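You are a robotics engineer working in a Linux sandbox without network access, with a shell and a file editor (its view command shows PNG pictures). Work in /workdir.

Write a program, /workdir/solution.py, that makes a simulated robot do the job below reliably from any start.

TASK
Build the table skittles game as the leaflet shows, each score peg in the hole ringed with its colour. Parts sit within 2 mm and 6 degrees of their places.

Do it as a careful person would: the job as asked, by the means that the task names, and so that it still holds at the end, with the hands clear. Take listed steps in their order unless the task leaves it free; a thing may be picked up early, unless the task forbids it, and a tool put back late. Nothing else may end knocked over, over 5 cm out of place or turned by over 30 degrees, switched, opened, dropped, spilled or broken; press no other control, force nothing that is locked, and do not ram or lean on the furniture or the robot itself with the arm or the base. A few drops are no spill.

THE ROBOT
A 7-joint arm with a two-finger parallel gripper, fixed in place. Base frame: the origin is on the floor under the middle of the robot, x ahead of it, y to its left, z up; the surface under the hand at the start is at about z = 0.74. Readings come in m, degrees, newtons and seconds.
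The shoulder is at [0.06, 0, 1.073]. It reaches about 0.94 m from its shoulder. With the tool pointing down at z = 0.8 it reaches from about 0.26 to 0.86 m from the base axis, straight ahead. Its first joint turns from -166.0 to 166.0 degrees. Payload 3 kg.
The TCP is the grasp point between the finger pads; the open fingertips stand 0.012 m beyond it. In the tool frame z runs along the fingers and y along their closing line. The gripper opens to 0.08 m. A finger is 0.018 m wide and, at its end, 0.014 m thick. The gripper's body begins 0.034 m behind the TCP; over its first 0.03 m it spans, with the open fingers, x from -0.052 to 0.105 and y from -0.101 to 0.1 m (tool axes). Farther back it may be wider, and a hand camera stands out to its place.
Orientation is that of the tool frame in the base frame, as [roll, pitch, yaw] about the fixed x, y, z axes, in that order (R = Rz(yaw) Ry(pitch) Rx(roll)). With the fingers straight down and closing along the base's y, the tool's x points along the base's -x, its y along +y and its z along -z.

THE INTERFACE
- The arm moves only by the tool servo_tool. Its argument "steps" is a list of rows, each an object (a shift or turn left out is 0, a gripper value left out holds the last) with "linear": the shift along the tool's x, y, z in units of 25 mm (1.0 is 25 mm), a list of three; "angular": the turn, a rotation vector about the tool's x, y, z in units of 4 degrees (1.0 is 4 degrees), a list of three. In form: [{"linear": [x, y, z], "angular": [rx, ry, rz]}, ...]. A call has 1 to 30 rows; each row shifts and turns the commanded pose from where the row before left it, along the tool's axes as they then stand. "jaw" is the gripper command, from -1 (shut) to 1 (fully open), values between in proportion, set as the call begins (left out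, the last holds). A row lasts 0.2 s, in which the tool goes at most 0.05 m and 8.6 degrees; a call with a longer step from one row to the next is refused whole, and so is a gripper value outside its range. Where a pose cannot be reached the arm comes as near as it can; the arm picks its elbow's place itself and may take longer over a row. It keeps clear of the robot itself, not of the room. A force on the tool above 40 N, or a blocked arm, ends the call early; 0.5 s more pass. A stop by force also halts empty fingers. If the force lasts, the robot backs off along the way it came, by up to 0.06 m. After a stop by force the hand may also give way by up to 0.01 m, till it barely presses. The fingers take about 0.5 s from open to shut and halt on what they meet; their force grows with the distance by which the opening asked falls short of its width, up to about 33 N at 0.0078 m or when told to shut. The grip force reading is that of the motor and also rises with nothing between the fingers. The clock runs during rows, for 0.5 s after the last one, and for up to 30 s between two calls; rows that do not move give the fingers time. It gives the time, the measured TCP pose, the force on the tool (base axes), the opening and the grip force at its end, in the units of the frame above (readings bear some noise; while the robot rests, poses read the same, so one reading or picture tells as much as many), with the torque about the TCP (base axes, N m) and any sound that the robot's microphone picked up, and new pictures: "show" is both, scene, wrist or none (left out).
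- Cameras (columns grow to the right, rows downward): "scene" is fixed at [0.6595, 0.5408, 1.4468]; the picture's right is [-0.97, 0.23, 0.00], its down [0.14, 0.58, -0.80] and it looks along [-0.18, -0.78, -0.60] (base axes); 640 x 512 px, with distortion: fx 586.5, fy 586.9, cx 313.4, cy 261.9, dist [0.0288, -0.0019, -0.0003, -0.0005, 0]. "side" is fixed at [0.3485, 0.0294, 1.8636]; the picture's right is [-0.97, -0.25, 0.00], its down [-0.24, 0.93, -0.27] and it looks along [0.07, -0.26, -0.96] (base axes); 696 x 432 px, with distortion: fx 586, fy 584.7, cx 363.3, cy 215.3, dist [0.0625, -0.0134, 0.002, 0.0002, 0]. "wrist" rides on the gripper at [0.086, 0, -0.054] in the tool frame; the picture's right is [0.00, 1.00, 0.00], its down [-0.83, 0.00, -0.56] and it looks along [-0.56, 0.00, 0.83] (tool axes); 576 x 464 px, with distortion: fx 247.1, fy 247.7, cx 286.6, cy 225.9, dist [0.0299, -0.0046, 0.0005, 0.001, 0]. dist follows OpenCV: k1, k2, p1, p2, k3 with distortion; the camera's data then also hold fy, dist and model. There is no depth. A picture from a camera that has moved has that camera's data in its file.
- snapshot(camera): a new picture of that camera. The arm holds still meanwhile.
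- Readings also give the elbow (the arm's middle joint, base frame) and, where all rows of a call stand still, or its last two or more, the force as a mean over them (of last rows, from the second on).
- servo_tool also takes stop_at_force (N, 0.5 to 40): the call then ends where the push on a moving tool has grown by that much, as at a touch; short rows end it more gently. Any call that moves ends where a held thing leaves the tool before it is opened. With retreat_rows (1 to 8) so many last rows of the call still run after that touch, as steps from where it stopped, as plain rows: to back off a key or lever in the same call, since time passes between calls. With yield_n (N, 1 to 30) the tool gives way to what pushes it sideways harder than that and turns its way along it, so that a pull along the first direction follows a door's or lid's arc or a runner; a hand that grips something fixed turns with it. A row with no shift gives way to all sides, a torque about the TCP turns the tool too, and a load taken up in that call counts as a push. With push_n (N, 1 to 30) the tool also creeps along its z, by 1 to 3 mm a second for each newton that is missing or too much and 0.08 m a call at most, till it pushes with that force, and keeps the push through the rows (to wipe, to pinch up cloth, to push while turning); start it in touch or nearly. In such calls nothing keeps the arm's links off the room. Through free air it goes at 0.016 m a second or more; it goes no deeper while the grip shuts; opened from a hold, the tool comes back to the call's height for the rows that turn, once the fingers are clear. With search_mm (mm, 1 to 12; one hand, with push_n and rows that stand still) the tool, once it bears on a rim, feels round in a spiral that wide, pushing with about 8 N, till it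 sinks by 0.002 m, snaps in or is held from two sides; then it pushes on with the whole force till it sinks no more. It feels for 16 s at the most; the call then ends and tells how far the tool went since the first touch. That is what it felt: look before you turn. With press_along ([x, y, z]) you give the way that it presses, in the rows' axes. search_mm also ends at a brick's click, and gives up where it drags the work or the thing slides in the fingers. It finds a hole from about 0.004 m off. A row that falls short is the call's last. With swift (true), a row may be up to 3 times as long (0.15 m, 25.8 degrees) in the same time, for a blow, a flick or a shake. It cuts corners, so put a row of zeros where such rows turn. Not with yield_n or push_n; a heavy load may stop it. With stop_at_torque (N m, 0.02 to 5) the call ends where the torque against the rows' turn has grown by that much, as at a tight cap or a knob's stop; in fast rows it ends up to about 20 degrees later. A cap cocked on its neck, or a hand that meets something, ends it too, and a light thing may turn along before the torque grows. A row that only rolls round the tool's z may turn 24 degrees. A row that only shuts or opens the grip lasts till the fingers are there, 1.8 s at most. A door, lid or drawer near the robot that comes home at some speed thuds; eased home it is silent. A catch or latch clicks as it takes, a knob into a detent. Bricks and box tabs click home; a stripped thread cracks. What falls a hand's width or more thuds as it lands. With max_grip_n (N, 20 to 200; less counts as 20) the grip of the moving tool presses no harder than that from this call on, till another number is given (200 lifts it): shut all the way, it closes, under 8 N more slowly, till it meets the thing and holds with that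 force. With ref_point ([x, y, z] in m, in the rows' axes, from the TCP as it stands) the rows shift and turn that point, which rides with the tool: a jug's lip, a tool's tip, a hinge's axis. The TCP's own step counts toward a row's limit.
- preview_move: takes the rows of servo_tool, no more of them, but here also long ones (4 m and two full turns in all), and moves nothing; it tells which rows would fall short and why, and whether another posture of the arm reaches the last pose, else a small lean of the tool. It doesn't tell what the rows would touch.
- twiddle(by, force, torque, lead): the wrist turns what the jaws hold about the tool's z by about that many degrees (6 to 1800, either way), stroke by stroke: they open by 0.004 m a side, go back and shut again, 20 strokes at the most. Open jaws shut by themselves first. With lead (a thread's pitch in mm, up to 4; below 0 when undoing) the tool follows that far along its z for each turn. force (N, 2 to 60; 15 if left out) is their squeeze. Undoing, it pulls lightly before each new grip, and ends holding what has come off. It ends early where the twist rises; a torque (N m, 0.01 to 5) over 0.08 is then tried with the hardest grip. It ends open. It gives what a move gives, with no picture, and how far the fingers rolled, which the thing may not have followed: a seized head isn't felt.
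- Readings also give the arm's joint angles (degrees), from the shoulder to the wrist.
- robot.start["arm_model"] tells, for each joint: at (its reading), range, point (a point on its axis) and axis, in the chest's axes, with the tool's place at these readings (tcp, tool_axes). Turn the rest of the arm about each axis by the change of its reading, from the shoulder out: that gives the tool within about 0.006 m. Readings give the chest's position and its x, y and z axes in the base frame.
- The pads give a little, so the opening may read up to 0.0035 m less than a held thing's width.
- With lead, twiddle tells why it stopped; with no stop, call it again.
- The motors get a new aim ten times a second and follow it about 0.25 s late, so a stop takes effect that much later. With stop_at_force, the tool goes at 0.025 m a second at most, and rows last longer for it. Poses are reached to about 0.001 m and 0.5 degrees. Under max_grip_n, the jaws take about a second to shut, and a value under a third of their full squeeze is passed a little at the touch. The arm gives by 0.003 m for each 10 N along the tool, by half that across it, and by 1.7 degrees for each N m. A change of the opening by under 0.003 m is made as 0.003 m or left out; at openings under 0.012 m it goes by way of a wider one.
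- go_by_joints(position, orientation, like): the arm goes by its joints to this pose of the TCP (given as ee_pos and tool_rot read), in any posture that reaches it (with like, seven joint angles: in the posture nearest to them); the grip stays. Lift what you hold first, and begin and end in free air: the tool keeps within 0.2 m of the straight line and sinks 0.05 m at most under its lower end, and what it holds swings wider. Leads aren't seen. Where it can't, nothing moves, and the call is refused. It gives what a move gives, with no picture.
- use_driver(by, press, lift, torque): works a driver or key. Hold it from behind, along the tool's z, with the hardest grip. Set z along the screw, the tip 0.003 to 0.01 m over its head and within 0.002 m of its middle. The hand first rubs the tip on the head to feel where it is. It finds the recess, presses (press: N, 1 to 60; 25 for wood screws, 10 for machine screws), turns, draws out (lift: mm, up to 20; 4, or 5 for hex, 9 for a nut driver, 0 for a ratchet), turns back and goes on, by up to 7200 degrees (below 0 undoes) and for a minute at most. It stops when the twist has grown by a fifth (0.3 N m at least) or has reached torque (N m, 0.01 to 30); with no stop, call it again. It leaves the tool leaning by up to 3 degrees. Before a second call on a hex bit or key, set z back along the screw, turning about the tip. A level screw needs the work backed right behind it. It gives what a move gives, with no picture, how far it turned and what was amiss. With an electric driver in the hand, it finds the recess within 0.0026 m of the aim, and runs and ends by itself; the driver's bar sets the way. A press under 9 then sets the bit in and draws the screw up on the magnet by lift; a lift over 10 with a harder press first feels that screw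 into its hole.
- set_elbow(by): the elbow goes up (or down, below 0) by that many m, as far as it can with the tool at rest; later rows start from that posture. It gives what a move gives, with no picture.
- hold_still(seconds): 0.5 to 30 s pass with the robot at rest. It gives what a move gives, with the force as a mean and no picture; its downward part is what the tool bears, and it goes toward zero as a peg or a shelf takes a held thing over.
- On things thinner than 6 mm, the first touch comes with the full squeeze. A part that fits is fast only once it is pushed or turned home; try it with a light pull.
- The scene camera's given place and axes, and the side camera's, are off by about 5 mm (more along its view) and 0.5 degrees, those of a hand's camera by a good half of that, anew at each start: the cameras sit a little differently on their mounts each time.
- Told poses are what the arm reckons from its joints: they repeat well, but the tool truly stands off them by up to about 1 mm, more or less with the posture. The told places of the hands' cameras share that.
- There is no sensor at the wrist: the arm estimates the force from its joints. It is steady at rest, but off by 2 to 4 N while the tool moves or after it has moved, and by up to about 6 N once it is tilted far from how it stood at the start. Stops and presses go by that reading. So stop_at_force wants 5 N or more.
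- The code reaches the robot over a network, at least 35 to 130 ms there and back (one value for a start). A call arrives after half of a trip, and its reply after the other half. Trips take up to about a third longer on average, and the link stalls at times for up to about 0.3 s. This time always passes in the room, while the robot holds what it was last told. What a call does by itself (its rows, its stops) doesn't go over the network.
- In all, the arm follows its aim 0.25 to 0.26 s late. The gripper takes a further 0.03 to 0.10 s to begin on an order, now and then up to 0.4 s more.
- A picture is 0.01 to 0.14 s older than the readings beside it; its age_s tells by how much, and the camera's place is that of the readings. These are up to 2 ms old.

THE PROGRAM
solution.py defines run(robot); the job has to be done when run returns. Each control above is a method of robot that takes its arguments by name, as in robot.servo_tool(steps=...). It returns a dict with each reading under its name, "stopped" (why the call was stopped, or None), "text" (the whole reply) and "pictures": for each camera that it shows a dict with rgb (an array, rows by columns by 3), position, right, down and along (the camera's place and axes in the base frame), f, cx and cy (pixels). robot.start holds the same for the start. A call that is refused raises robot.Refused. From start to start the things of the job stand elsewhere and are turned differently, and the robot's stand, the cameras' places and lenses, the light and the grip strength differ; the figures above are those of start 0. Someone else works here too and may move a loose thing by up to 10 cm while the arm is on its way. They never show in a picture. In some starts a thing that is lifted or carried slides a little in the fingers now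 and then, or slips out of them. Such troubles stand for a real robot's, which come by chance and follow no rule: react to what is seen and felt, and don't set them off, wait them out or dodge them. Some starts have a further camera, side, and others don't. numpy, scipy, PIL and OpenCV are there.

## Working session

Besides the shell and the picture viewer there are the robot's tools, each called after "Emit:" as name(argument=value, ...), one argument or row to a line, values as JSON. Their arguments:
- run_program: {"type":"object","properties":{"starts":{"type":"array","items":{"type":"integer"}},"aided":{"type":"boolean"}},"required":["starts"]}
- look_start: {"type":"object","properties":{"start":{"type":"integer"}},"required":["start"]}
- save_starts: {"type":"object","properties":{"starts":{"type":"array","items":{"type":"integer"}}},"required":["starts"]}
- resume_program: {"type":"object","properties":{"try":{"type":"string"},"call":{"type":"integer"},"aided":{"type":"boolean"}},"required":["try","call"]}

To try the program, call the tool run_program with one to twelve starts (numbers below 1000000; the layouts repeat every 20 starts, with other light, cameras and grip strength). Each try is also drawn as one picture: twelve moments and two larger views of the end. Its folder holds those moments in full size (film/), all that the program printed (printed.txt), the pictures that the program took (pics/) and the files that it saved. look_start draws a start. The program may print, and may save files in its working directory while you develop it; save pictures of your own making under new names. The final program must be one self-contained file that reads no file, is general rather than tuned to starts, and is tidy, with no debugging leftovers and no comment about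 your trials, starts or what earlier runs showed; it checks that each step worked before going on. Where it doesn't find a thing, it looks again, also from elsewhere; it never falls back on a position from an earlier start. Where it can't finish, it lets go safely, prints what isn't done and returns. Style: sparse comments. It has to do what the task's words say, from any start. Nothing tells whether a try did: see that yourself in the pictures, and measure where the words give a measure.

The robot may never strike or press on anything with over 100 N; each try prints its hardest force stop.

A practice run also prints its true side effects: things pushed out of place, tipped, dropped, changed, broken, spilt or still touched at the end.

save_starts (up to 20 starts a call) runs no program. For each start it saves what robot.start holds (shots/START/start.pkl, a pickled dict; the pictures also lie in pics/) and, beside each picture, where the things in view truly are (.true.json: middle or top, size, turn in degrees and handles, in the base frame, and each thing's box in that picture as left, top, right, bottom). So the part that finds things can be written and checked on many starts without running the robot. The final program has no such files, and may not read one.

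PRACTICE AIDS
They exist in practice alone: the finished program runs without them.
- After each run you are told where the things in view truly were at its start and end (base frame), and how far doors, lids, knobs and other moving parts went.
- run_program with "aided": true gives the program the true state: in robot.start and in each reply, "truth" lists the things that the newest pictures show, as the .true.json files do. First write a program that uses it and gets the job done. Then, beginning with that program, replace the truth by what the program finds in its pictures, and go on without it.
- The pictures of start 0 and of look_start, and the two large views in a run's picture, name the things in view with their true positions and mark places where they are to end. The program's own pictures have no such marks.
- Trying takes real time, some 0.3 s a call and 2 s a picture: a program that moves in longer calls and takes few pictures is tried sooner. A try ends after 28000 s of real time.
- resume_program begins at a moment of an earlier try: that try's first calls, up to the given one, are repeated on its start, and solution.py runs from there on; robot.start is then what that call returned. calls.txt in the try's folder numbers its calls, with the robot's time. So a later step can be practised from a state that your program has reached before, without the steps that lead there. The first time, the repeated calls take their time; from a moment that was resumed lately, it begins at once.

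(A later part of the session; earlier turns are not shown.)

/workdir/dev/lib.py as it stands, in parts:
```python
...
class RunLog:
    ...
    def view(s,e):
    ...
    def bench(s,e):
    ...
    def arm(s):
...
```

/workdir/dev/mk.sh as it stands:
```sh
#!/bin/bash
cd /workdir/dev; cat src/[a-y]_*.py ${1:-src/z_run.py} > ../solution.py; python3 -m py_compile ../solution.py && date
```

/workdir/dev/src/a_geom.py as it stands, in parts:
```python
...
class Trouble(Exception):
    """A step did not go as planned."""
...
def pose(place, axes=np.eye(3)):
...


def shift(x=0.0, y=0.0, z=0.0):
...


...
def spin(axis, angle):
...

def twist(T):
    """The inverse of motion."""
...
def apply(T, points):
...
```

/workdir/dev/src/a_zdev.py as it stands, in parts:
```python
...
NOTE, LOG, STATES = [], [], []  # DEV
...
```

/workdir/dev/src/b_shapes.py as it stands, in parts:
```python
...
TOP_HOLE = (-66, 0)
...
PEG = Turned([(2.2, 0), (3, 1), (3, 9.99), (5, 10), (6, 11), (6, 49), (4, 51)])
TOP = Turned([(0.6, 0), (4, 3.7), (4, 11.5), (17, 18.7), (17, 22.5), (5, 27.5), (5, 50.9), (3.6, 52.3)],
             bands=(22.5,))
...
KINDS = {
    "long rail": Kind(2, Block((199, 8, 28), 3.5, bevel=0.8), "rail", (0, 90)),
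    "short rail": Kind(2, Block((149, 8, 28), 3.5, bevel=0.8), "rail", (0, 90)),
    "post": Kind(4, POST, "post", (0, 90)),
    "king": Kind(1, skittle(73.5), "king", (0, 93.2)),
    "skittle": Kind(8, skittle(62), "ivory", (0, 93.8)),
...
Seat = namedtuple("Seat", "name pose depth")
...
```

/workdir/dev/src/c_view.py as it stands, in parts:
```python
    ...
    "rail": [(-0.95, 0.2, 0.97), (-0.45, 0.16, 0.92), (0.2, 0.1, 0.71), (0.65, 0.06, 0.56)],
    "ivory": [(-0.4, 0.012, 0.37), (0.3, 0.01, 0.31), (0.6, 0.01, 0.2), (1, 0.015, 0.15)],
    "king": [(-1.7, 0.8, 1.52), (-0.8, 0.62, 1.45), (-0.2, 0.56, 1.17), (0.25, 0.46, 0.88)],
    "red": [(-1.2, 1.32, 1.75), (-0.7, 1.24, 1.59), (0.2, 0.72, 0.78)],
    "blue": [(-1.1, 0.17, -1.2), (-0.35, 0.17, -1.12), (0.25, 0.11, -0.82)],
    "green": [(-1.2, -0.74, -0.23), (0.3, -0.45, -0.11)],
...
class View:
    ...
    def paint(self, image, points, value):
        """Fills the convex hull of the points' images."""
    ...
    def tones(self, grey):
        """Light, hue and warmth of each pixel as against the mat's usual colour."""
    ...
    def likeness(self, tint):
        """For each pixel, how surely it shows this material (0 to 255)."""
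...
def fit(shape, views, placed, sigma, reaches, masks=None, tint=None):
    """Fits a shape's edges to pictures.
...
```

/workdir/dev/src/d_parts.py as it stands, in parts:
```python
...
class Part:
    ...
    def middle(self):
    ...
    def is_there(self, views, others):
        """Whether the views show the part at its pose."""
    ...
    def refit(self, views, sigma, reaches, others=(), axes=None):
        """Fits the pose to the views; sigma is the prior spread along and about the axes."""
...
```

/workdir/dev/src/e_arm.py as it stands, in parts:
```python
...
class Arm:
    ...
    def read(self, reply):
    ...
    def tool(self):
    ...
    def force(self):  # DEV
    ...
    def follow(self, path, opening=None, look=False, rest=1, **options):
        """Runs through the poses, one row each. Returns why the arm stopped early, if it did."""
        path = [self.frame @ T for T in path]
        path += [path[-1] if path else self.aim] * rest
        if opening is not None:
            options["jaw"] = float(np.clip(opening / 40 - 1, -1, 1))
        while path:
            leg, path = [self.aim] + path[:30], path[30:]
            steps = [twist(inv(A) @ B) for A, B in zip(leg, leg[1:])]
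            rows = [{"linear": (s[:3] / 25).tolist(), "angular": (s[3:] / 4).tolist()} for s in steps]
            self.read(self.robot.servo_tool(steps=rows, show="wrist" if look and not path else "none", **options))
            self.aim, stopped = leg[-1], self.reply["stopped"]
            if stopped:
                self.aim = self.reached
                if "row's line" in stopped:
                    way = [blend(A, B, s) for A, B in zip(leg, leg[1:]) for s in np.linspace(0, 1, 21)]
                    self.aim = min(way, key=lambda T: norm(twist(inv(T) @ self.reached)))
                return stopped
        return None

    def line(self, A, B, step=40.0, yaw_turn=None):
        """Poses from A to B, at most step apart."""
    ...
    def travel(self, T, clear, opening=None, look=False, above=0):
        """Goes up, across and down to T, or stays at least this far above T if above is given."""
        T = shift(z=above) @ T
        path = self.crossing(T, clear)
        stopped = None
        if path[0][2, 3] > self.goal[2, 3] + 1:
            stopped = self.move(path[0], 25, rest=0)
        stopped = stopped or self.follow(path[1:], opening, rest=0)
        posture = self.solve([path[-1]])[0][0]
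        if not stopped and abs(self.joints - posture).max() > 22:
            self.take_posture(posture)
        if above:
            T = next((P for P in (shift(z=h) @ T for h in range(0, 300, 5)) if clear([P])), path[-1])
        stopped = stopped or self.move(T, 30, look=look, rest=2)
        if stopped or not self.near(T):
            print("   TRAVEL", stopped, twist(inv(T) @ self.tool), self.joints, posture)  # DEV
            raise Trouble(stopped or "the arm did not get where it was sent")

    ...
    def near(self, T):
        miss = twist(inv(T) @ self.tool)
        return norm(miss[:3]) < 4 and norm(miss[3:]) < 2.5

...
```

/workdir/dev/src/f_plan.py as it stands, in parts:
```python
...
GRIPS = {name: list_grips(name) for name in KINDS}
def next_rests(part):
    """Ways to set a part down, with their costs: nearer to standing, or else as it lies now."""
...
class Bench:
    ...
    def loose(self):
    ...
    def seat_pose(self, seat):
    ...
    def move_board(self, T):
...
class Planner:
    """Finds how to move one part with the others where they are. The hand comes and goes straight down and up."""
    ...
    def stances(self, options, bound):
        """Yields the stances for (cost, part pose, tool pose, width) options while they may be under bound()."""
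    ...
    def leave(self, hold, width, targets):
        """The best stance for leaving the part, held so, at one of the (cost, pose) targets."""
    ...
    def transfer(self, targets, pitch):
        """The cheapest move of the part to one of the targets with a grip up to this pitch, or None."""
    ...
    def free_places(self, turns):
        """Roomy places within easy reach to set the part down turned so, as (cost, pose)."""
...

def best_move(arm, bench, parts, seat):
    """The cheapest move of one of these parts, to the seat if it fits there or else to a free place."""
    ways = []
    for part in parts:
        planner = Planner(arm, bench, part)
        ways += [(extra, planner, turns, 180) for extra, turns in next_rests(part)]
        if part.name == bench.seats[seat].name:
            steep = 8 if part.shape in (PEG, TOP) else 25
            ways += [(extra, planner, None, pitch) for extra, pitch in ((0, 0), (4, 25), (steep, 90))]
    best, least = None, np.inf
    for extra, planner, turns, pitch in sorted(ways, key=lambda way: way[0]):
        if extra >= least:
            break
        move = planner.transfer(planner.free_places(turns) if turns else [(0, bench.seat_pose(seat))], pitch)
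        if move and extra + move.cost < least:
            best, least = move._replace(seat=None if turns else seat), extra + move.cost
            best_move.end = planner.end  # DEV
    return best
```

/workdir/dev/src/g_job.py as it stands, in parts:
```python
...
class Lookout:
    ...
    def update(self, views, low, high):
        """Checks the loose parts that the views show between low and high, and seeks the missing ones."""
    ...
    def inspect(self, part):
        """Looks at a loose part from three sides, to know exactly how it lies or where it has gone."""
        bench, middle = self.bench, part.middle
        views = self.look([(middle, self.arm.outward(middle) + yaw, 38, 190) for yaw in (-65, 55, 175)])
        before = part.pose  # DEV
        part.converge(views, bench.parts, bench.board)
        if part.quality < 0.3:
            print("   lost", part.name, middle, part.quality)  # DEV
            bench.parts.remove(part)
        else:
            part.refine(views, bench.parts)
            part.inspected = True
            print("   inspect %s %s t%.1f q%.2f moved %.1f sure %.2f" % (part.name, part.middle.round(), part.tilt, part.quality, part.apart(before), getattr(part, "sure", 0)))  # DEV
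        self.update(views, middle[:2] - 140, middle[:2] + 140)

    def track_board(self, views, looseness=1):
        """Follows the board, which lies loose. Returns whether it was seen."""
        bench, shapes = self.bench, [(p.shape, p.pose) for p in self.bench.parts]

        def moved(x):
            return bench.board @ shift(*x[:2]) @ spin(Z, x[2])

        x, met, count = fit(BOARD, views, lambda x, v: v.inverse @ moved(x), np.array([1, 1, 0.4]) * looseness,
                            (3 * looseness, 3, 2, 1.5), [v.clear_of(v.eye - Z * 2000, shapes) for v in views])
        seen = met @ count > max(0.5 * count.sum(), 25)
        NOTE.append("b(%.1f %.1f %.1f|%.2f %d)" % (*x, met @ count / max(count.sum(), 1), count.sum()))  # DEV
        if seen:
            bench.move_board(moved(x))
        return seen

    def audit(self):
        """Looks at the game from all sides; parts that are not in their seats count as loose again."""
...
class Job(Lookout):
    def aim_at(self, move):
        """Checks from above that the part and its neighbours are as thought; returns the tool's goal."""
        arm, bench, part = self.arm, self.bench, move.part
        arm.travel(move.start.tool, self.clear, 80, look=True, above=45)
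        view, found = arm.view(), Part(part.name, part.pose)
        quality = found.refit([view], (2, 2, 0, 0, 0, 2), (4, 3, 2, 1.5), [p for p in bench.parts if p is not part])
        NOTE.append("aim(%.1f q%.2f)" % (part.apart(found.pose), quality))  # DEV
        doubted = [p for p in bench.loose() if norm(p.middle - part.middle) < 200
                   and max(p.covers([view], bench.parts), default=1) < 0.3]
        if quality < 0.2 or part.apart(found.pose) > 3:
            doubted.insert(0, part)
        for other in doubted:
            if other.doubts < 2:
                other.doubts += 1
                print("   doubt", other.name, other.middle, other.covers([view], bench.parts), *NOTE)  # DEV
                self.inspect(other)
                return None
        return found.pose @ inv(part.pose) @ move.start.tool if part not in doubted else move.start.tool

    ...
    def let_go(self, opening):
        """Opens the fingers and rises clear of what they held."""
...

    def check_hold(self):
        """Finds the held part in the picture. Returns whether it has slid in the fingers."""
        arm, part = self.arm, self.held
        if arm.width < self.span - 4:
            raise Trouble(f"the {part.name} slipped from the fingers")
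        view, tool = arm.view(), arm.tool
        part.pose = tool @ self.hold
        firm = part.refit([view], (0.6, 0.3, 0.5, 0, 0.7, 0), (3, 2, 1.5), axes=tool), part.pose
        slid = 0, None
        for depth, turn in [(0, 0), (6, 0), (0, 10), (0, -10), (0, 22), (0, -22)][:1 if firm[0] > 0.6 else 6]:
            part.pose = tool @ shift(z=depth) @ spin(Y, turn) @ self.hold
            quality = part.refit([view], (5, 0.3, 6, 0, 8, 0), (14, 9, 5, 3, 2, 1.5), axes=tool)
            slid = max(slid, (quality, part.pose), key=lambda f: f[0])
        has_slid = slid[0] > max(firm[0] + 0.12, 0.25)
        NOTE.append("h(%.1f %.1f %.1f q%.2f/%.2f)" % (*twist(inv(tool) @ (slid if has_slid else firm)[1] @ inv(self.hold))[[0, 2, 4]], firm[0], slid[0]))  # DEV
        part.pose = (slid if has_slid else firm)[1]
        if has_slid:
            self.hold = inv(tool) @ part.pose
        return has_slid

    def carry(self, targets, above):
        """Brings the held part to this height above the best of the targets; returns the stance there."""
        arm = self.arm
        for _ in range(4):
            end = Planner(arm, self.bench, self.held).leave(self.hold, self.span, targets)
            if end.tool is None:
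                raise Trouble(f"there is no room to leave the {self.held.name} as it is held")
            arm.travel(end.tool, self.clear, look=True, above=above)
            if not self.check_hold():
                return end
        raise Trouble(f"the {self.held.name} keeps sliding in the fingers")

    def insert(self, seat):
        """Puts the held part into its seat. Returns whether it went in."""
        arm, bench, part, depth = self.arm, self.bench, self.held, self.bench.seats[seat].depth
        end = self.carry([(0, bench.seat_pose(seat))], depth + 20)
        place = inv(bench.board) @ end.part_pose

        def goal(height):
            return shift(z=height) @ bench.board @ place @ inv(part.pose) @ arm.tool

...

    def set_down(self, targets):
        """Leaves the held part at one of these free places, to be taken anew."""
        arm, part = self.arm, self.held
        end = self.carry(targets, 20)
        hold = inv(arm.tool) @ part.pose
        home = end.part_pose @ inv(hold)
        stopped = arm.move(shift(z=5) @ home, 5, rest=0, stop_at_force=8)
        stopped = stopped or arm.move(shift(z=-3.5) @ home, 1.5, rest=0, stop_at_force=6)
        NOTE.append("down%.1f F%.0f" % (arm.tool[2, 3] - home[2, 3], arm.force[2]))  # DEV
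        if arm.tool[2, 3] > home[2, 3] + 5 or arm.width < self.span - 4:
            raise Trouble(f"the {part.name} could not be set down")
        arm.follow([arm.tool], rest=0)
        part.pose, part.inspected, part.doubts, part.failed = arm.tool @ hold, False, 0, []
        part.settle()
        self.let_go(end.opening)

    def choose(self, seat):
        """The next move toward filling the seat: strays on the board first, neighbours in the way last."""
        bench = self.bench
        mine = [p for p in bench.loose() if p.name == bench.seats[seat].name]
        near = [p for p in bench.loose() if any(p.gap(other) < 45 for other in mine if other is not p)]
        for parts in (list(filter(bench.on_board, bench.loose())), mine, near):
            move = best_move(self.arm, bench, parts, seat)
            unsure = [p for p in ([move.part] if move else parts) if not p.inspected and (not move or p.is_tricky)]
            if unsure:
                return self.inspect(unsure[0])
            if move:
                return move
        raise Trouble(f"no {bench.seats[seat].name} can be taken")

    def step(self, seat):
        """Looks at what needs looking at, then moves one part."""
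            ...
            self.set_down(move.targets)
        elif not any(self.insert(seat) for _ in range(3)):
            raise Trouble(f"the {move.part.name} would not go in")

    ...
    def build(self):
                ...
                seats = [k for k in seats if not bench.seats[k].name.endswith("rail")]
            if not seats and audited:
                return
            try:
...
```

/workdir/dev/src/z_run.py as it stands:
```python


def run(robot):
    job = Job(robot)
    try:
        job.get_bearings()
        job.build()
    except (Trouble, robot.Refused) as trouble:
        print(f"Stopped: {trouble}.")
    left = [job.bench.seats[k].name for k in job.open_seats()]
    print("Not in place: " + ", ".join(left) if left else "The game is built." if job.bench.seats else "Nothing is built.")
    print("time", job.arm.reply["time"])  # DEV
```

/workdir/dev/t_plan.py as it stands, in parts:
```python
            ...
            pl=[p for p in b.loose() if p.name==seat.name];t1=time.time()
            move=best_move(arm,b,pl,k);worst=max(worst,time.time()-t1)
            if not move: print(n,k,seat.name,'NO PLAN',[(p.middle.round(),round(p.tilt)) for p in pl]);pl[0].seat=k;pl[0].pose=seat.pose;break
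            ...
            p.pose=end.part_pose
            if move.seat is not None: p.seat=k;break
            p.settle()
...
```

View /workdir/v/a.png

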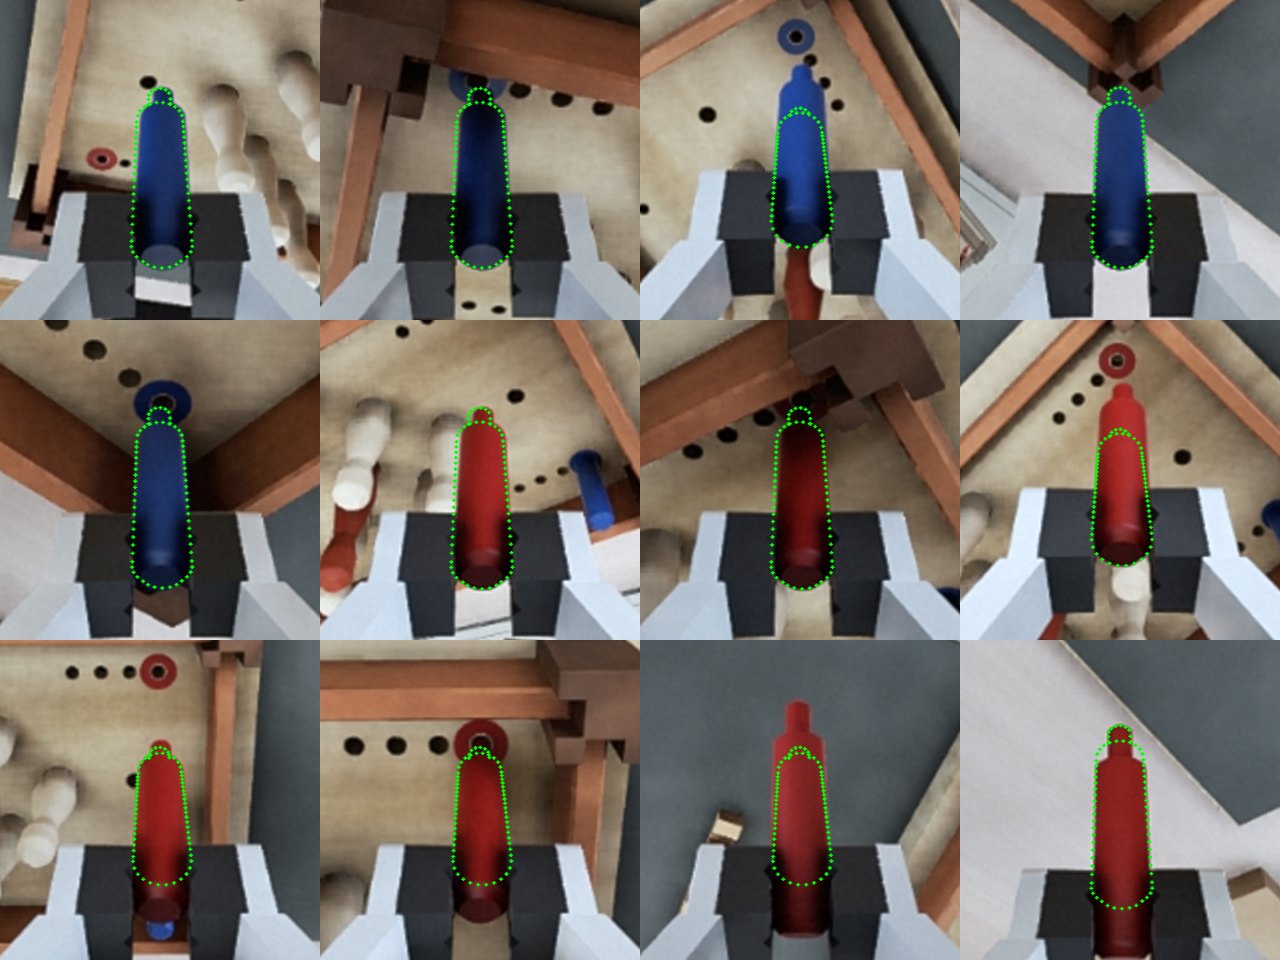

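```bash
cd /workdir; cat > /tmp/t.py <<'E'
exec(open('/workdir/dev/lib.py').read())
R=RunLog('015');acc={}
for e in R.log:
    if e['held'] is not None and e['call']<590 and e['call']!=570 or e['call']>870 and e['held'] is not None:
        n=e['parts'][e['held']][0];S=KINDS[n].shape
        v=R.view(e);T=v.tool@e['hold'];m=np.zeros_like(v.free)
        for h in S.hulls: v.paint(m,apply(T,h),1)
        m=cv2.erode(m*v.free,np.ones((5,5),np.uint8))>0
        t=np.dstack(v.tones(e['lighting'][0]))[m];acc.setdefault(KINDS[n].tint,[]).append(np.c_[t,v.likeness(KINDS[n].tint)[m]/255])
for k,a in acc.items():
    a=np.vstack(a);print(k)
    for lo in np.arange(-2.7,0.9,0.3):
        s=a[(a[:,0]>lo)&(a[:,0]<lo+.3)]
        if len(s)>60: print('  ',len(s),np.median(s,0),s[:,1:3].std(0))
b=R.bench(R.log[-30]);arm=R.arm();p=[p for p in b.parts if p.name=='red peg'][0];print(p.middle,p.tilt,p.pose[:3,2],arm.shoulder)
P=Planner(arm,b,p)
for g in GRIPS['red peg']:
    if 30<g.pitch<70:
        o=[(0,p.pose@S,p.pose@S@g.pose,g.width) for S in PEG.symmetries];s=next(P.stances(o,lambda:99),(0,None))[1]
        print(g.pitch,g.pose[:3,3],g.pose[2,0].round(1),s and round(s.cost),P.leave(inv(g.pose),g.width,[(0,b.seat_pose(18))]).cost)
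E
python3 /tmp/t.py
```

```text
post
   130 [-2.44  0.16  0.25  0.17] [0.06 0.05]
   317 [-2.27  0.17  0.29  0.27] [0.09 0.11]
   1040 [-1.92  0.28  0.6   0.97] [0.08 0.2 ]
   4339 [-1.65  0.26  0.84  0.99] [0.07 0.14]
   6678 [-1.31  0.22  0.61  0.91] [0.04 0.21]
   8027 [-1.03  0.17  0.56  0.88] [0.04 0.13]
   13006 [-0.79  0.16  0.71  0.87] [0.03 0.15]
   10420 [-0.49  0.14  0.73  0.53] [0.02 0.16]
   821 [-0.1   0.14  0.06  0.05] [0.03 0.12]
   1584 [ 0.11  0.13 -0.02  0.04] [0.02 0.05]
   95 [0.51 0.04 0.18 0.  ] [0.03 0.06]
   173 [ 0.64 -0.01  0.2   0.  ] [0.02 0.07]
rail
   1049 [-0.66  0.22  0.78  0.51] [0.02 0.03]
   2553 [-0.46  0.2   0.74  0.5 ] [0.02 0.03]
   10687 [-0.06  0.17  0.81  0.96] [0.03 0.18]
   61173 [0.17 0.14 0.74 0.96] [0.03 0.14]
   2562 [0.32 0.12 0.59 0.92] [0.04 0.21]
king
   83 [-1.64  0.83  1.41  0.99] [0.08 0.06]
   231 [-1.26  0.73  1.39  0.98] [0.06 0.14]
   1611 [-1.02  0.62  1.34  0.98] [0.06 0.17]
   4148 [-0.76  0.59  1.37  0.99] [0.04 0.11]
   513 [-0.5   0.61  1.2   0.98] [0.03 0.07]
ivory
   578 [-0.68  0.03  0.52  0.21] [0.02 0.09]
   1987 [-0.41  0.03  0.45  0.66] [0.02 0.08]
   7716 [-0.11  0.03  0.37  0.71] [0.01 0.08]
   21746 [0.18 0.02 0.34 0.67] [0.02 0.08]
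   38321 [0.46 0.02 0.2  0.79] [0.01 0.06]
   24625 [0.67 0.03 0.13 0.74] [0.01 0.02]
blue
   140 [-1.93  0.53 -0.72  0.  ] [0.1  0.18]
   261 [-1.63  0.49 -0.97  0.13] [0.09 0.19]
   618 [-1.3   0.33 -1.    0.86] [0.08 0.19]
   1119 [-1.09  0.27 -0.98  0.97] [0.05 0.16]
   2235 [-0.69  0.26 -0.94  0.97] [0.05 0.15]
   1413 [-0.53  0.24 -0.94  0.97] [0.04 0.3 ]
red
   93 [-1.87  1.12  1.29  0.01] [0.12 0.1 ]
   241 [-1.65  1.33  1.5   0.38] [0.16 0.14]
   571 [-1.29  1.35  1.59  0.97] [0.24 0.35]
   685 [-1.05  1.39  1.57  0.99] [0.24 0.27]
   967 [-0.74  1.26  1.52  0.99] [0.17 0.2 ]
   361 [-0.54  1.27  1.42  0.99] [0.23 0.23]
[-238.61   84.68   15.  ] 90.0 [-1. -0.  0.] [  57.52 -442.64  333.29]
35 [ 0.  0. 46.] -0.6 None inf
35 [ 0.  0. 46.] 0.6 None inf
35 [ 0.  3. 46.] -0.6 None inf
35 [ 0.  3. 46.] 0.6 None inf
35 [ 0.   5.5 46. ] -0.6 None inf
35 [ 0.   5.5 46. ] 0.6 None inf
35 [ 0.  8. 46.] -0.6 None inf
35 [ 0.  8. 46.] 0.6 None inf
35 [ 0.   9.5 46. ] -0.6 None inf
35 [ 0.   9.5 46. ] 0.6 None inf
45 [ 0.  0. 46.] -0.7 None inf
45 [ 0.  0. 46.] 0.7 None inf
45 [ 0.  3. 46.] -0.7 None inf
45 [ 0.  3. 46.] 0.7 None inf
45 [ 0.   5.5 46. ] -0.7 None inf
45 [ 0.   5.5 46. ] 0.7 None inf
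45 [ 0.  8. 46.] -0.7 None inf
45 [ 0.  8. 46.] 0.7 None inf
45 [ 0.   9.5 46. ] -0.7 3 inf
45 [ 0.   9.5 46. ] 0.7 None inf
55 [ 0.  0. 46.] -0.8 None inf
55 [ 0.  0. 46.] 0.8 None inf
55 [ 0.  3. 46.] -0.8 None inf
55 [ 0.  3. 46.] 0.8 None inf
55 [ 0.   5.5 46. ] -0.8 None inf
55 [ 0.   5.5 46. ] 0.8 None inf
55 [ 0.  8. 46.] -0.8 None inf
55 [ 0.  8. 46.] 0.8 None inf
55 [ 0.   9.5 46. ] -0.8 2 inf
55 [ 0.   9.5 46. ] 0.8 None inf
65 [ 0.  0. 46.] -0.9 None inf
65 [ 0.  0. 46.] 0.9 None inf
65 [ 0.  3. 46.] -0.9 None inf
65 [ 0.  3. 46.] 0.9 None inf
65 [ 0.   5.5 46. ] -0.9 None inf
65 [ 0.   5.5 46. ] 0.9 None inf
65 [ 0.  8. 46.] -0.9 None inf
65 [ 0.  8. 46.] 0.9 None inf
65 [ 0.   9.5 46. ] -0.9 1 inf
65 [ 0.   9.5 46. ] 0.9 None inf
35 [ 0.   0.  52.5] -0.6 None 6.335735273633347
35 [ 0.   0.  52.5] 0.6 None 6.333388216621065
35 [ 0.   3.  52.5] -0.6 None 6.398409977295943
35 [ 0.   3.  52.5] 0.6 None 16.897862203116144
35 [ 0.   5.5 52.5] -0.6 None 6.088352582905584
35 [ 0.   5.5 52.5] 0.6 None 9.534966356652864
35 [ 0.   8.  52.5] -0.6 None 6.088352582905584
35 [ 0.   8.  52.5] 0.6 None inf
35 [ 0.   9.5 52.5] -0.6 None 6.088352582905584
35 [ 0.   9.5 52.5] 0.6 None inf
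45 [ 0.   0.  52.5] -0.7 None inf
45 [ 0.   0.  52.5] 0.7 None 6.933497251649706
45 [ 0.   3.  52.5] -0.7 None inf
45 [ 0.   3.  52.5] 0.7 None 9.352439519890327
45 [ 0.   5.5 52.5] -0.7 None inf
45 [ 0.   5.5 52.5] 0.7 None inf
45 [ 0.   8.  52.5] -0.7 None inf
45 [ 0.   8.  52.5] 0.7 None inf
45 [ 0.   9.5 52.5] -0.7 3 inf
45 [ 0.   9.5 52.5] 0.7 None inf
55 [ 0.   0.  52.5] -0.8 None inf
55 [ 0.   0.  52.5] 0.8 None 6.813955610800209
55 [ 0.   3.  52.5] -0.8 None inf
55 [ 0.   3.  52.5] 0.8 None 8.59627860822261
55 [ 0.   5.5 52.5] -0.8 None inf
55 [ 0.   5.5 52.5] 0.8 None 11.286753971390821
55 [ 0.   8.  52.5] -0.8 None inf
55 [ 0.   8.  52.5] 0.8 None inf
55 [ 0.   9.5 52.5] -0.8 2 inf
55 [ 0.   9.5 52.5] 0.8 None inf
65 [ 0.   0.  52.5] -0.9 None inf
65 [ 0.   0.  52.5] 0.9 None inf
65 [ 0.   3.  52.5] -0.9 None inf
65 [ 0.   3.  52.5] 0.9 None inf
65 [ 0.   5.5 52.5] -0.9 None inf
65 [ 0.   5.5 52.5] 0.9 None inf
65 [ 0.   8.  52.5] -0.9 None inf
65 [ 0.   8.  52.5] 0.9 None inf
65 [ 0.   9.5 52.5] -0.9 1 inf
65 [ 0.   9.5 52.5] 0.9 None inf
35 [ 0.  0. 32.] -0.6 None inf
35 [ 0.  0. 32.] 0.6 None inf
35 [ 0.  3. 32.] -0.6 None inf
35 [ 0.  3. 32.] 0.6 None inf
35 [ 0.   5.5 32. ] -0.6 None inf
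35 [ 0.   5.5 32. ] 0.6 None inf
35 [ 0.  8. 32.] -0.6 None inf
35 [ 0.  8. 32.] 0.6 None inf
35 [ 0.   9.5 32. ] -0.6 None inf
35 [ 0.   9.5 32. ] 0.6 None inf
45 [ 0.  0. 32.] -0.7 None inf
45 [ 0.  0. 32.] 0.7 None inf
45 [ 0.  3. 32.] -0.7 None inf
45 [ 0.  3. 32.] 0.7 None inf
45 [ 0.   5.5 32. ] -0.7 None inf
45 [ 0.   5.5 32. ] 0.7 None inf
45 [ 0.  8. 32.] -0.7 None inf
45 [ 0.  8. 32.] 0.7 None inf
45 [ 0.   9.5 32. ] -0.7 3 inf
45 [ 0.   9.5 32. ] 0.7 None inf
55 [ 0.  0. 32.] -0.8 None inf
55 [ 0.  0. 32.] 0.8 None inf
55 [ 0.  3. 32.] -0.8 None inf
55 [ 0.  3. 32.] 0.8 None inf
55 [ 0.   5.5 32. ] -0.8 None inf
55 [ 0.   5.5 32. ] 0.8 None inf
55 [ 0.  8. 32.] -0.8 None inf
55 [ 0.  8. 32.] 0.8 None inf
55 [ 0.   9.5 32. ] -0.8 2 inf
55 [ 0.   9.5 32. ] 0.8 None inf
65 [ 0.  0. 32.] -0.9 None inf
65 [ 0.  0. 32.] 0.9 None inf
65 [ 0.  3. 32.] -0.9 None inf
65 [ 0.  3. 32.] 0.9 None inf
65 [ 0.   5.5 32. ] -0.9 None inf
65 [ 0.   5.5 32. ] 0.9 None inf
65 [ 0.  8. 32.] -0.9 None inf
65 [ 0.  8. 32.] 0.9 None inf
65 [ 0.   9.5 32. ] -0.9 1 inf
65 [ 0.   9.5 32. ] 0.9 None inf
```

```bash
cd /workdir; cat > dev/ed.py <<'E'
def sub(f,a,b,n=1):
    f='/workdir/dev/src/'+f
    s=open(f).read(); assert a in s,(f,a); open(f,'w').write(s.replace(a,b) if n==0 else s.replace(a,b,n))
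def cut(f,a,b,new):
    f='/workdir/dev/src/'+f
    s=open(f).read(); i=s.index(a); j=s.index(b,i) if b else len(s); open(f,'w').write(s[:i]+new+s[j:])
E
python3 - <<'E'
exec(open('/workdir/dev/ed.py').read())
f='c_view.py'
sub(f,'"red": [(-1.2,','"red": [(-2.1, 1, 1.15), (-1.6, 1.3, 1.5), (-1.2,')
sub(f,'"blue": [(-1.1, 0.17, -1.2),','"blue": [(-2.1, 0.5, -0.65), (-1.6, 0.43, -1), (-1.1, 0.2, -1.15),')
sub(f,'"ivory": [(-0.4, 0.012, 0.37),','"ivory": [(-0.7, 0.025, 0.48), (-0.4, 0.015, 0.39),')
f='e_arm.py'
sub(f,'''            if stopped:
                self.aim = self.reached
                if "row's line" in stopped:''','''            if stopped: NOTE.append("[%s]" % stopped[:60] if "force" not in stopped[:60] else "")  # DEV
            if stopped or "push_n" in options:
                self.aim = self.reached
                if "row's line" in (stopped or ""):''')
sub(f,'''        if stopped or not self.near(T):
''','''        if not stopped and not self.near(T):
            NOTE.append("RESYNC%s" % twist(inv(T) @ self.tool).round(1))  # DEV
            self.aim = self.reached
            stopped = self.move(T, 10, look=look, rest=2)
        if stopped or not self.near(T):
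''')
sub(f,'return norm(miss[:3]) < 4 and norm(miss[3:]) < 2.5','return norm(miss[:3]) < 2.5 and norm(miss[3:]) < 1.5')
f='g_job.py'
sub(f,'''        seen = met @ count > max(0.5 * count.sum(), 25)
''','''        seen = met @ count > max(0.5 * count.sum(), 10)
''')
sub(f,'''            bench.move_board(moved(x))
        return seen
''','''            bench.move_board(moved(x))
        return seen or count.sum() < 20
''')
sub(f,'"""Follows the board, which lies loose. Returns whether it was seen."""','"""Follows the board, which lies loose. Returns False if its marks are not where they should show."""')
sub(f,'default=1) < 0.3]','default=1) < 0.17]')
sub(f,'if quality < 0.2 or part.apart','if quality < 0.15 or part.apart')
sub(f,'''            part.inspected = True
''','')
sub(f,'''        self.update(views, middle[:2] - 140, middle[:2] + 140)
''','''        self.update(views, middle[:2] - 140, middle[:2] + 140)
        for other in bench.loose():
            other.inspected |= norm(other.middle - middle) < 25
''')
cut(f,'    def check_hold(self):','    def carry(','''    def fit_held(self, start, sigma, reaches):
        """How well the held part fits the picture near the hold start, and its hold after the fit."""
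        arm, part = self.arm, Part(self.held.name, self.arm.tool @ start)
        if arm.width < self.span - 4:
            raise Trouble(f"the {part.name} slipped from the fingers")
        return part.refit([arm.view()], sigma, reaches, axes=arm.tool), inv(arm.tool) @ part.pose

    def find_held(self):
        """Returns whether the part has slid in the fingers, and how it is held."""
        firm = self.fit_held(self.hold, (0.6, 0.3, 0.5, 0, 0.7, 0), (3, 2, 1.5))
        starts = [(0, 0), (6, 0), (0, 10), (0, -10), (0, 22), (0, -22)][:1 if firm[0] > 0.6 else 6]
        slid = max((self.fit_held(shift(z=depth) @ spin(Y, turn) @ self.hold, (5, 0.3, 6, 0, 8, 0), (14, 9, 5, 3, 2, 1.5))
                    for depth, turn in starts), key=lambda f: f[0])
        has_slid = slid[0] > max(firm[0] + 0.15, 0.3)
        NOTE.append("%s(%.1f %.1f %.1f q%.2f/%.2f)" % ("SLID" if has_slid else "h", *twist((slid if has_slid else firm)[1] @ inv(self.hold))[[0, 2, 4]], firm[0], slid[0]))  # DEV
        hold = (slid if has_slid else firm)[1]
        self.held.pose = self.arm.tool @ hold
        return has_slid, hold

''')
sub(f,'''            if not self.check_hold():
                return end
''','''            has_slid, hold = self.find_held()
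            if not has_slid:
                return end, hold
            self.hold = hold
''')
sub(f,'returns the stance there."""','returns the stance and hold there."""')
cut(f,'    def insert(self, seat):','    def set_down(','''    def insert(self, seat, wary):
        """Puts the held part into the seat. Returns whether it went in."""
        arm, bench = self.arm, self.bench
        end, hold = self.carry([(0, bench.board @ seat.pose)], seat.depth + 20)
        place = inv(bench.board) @ end.part_pose
        if not self.track_board([arm.view()]) and not self.track_board([arm.view()], 4):
            raise Trouble("the board is not where it was")
        entry = shift(z=seat.depth + 7) @ bench.board @ place @ inv(hold)
        path = [shift(z=arm.goal[2, 3] - entry[2, 3]) @ entry]
        if arm.follow(path + arm.line(path[0], entry, 5), look=True, stop_at_force=10):
            raise Trouble(f"something is in the way of the {seat.name}")
        if self.find_held()[0] and wary:
            return False
        self.track_board([arm.view()])
        home = bench.board @ place @ inv(hold)
        arm.move(shift(z=seat.depth + 3) @ home, rest=2)
        pre = arm.tool[:2, 3] - home[:2, 3]  # DEV
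        arm.move(shift(z=-3.5) @ home, 2, rest=0, stop_at_force=8)
        NOTE.append("pre%s end%.1f F%.0f" % (pre.round(1), arm.tool[2, 3] - home[2, 3], arm.force[2]))  # DEV
        if arm.tool[2, 3] > home[2, 3] + 1.5:
            arm.follow([], rest=3, push_n=12, search_mm=2, press_along=(-arm.tool[2, :3]).tolist())
            NOTE.append("SEARCH%s" % (arm.tool[:3, 3] - home[:3, 3]).round(1))  # DEV
        if abs(arm.tool[2, 3] - home[2, 3]) > 1.5 or arm.width < self.span - 4:
            return False
        arm.follow([arm.tool], rest=0)
        part = self.held
        part.pose, part.seat = bench.board @ place, next((k for k, s in enumerate(bench.seats) if s is seat), None)
        self.let_go(end.opening)
        self.track_board([arm.view()])
        if not part.is_there([arm.view()], bench.parts):
            self.audit()
        return True

''')
sub(f,'''        end = self.carry(targets, 20)
        hold = inv(arm.tool) @ part.pose
''','''        end, hold = self.carry(targets, 20)
''')
sub(f,'any(self.insert(seat) for _ in range(3))','any(self.insert(move.seat, wary) for wary in (True, False, False))')
f='f_plan.py'
cut(f,'def best_move(',None,'''def best_move(arm, bench, parts, seat):
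    """The cheapest move of one of these parts, to the seat if it fits there or else to a free place."""
    ways = []
    for part in parts:
        planner = Planner(arm, bench, part)
        ways += [(extra, planner, turns, None, 180) for extra, turns in next_rests(part)]
        if part.name == seat.name:
            steep = 8 if part.shape in (PEG, TOP) else 25
            ways += [(extra, planner, None, seat, pitch) for extra, pitch in ((0, 0), (4, 25), (steep, 90))]
        if part.shape is PEG and part.tilt > 30:
            # A peg cannot stand on the mat, but it can in the top's hole while it is taken anew.
            ways.append((10, planner, None, Seat(part.name, shift(*TOP_HOLE, 17), 10), 90))
    best, least = None, np.inf
    for extra, planner, turns, goal, pitch in sorted(ways, key=lambda way: way[0]):
        if extra >= least:
            break
        move = planner.transfer([(0, bench.board @ goal.pose)] if goal else planner.free_places(turns), pitch)
        if move and extra + move.cost < least:
            best, least = move._replace(seat=goal), extra + move.cost
            best_move.end = planner.end  # DEV
    return best
''')
sub('g_job.py','move = best_move(self.arm, bench, parts, seat)','move = best_move(self.arm, bench, parts, bench.seats[seat])')
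E
sed -i 's/best_move(arm,b,pl,k)/best_move(arm,b,pl,seat)/; s/if move.seat is not None: p.seat=k/if move.seat is seat: p.seat=k/' dev/t_plan.py
cat > /tmp/t.py <<'E'
exec(open('/workdir/dev/lib.py').read())
R=RunLog('015')
b=R.bench(R.log[-30]);arm=R.arm();p=[p for p in b.parts if p.name=='red peg'][0]
m=best_move(arm,b,[p],b.seats[18]);print(m.cost,m.grip,m.seat,best_move.end)
E
python3 /tmp/t.py; dev/mk.sh
```

```text
14.480856254168751 Grip(pose=array([[ 0.  ,  1.  , -0.  ,  0.  ],
       [ 0.71, -0.  , -0.71,  9.5 ],
       [-0.71,  0.  , -0.71, 52.5 ],
       [ 0.  ,  0.  ,  0.  ,  1.  ]]), width=12, pitch=45, cost=4.166666666666666) Seat(name='red peg', pose=array([[  1.,   0.,   0., -66.],
       [  0.,   1.,   0.,   0.],
       [  0.,   0.,   1.,  17.],
       [  0.,   0.,   0.,   1.]]), depth=10) Stance(cost=np.float64(6.903705716534338), part_pose=array([[  0.96,  -0.26,   0.  , -66.21],
       [  0.26,   0.96,   0.  ,  -1.4 ],
       [  0.  ,   0.  ,   1.  ,  17.  ],
       [  0.  ,   0.  ,   0.  ,   1.  ]]), tool=array([[ -0.19,   0.96,   0.19, -68.73],
       [  0.68,   0.26,  -0.68,   7.76],
       [ -0.71,   0.  ,  -0.71,  69.5 ],
       [  0.  ,   0.  ,   0.  ,   1.  ]]), opening=26)
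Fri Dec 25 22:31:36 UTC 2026
```

```bash
cd /workdir; python3 - <<'E'
exec(open('/workdir/dev/ed.py').read())
sub('g_job.py','''            if not seats and audited:
''','''            if self.arm.reply["time"] > 1600: return  # DEV
            if not seats and audited:
''')
sub('z_run.py','''    print("time", job.arm.reply["time"])  # DEV
''','''    print("time", job.arm.reply["time"], " " * 1500)  # DEV
''')
E
dev/mk.sh
```

```text
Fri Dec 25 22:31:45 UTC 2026
```

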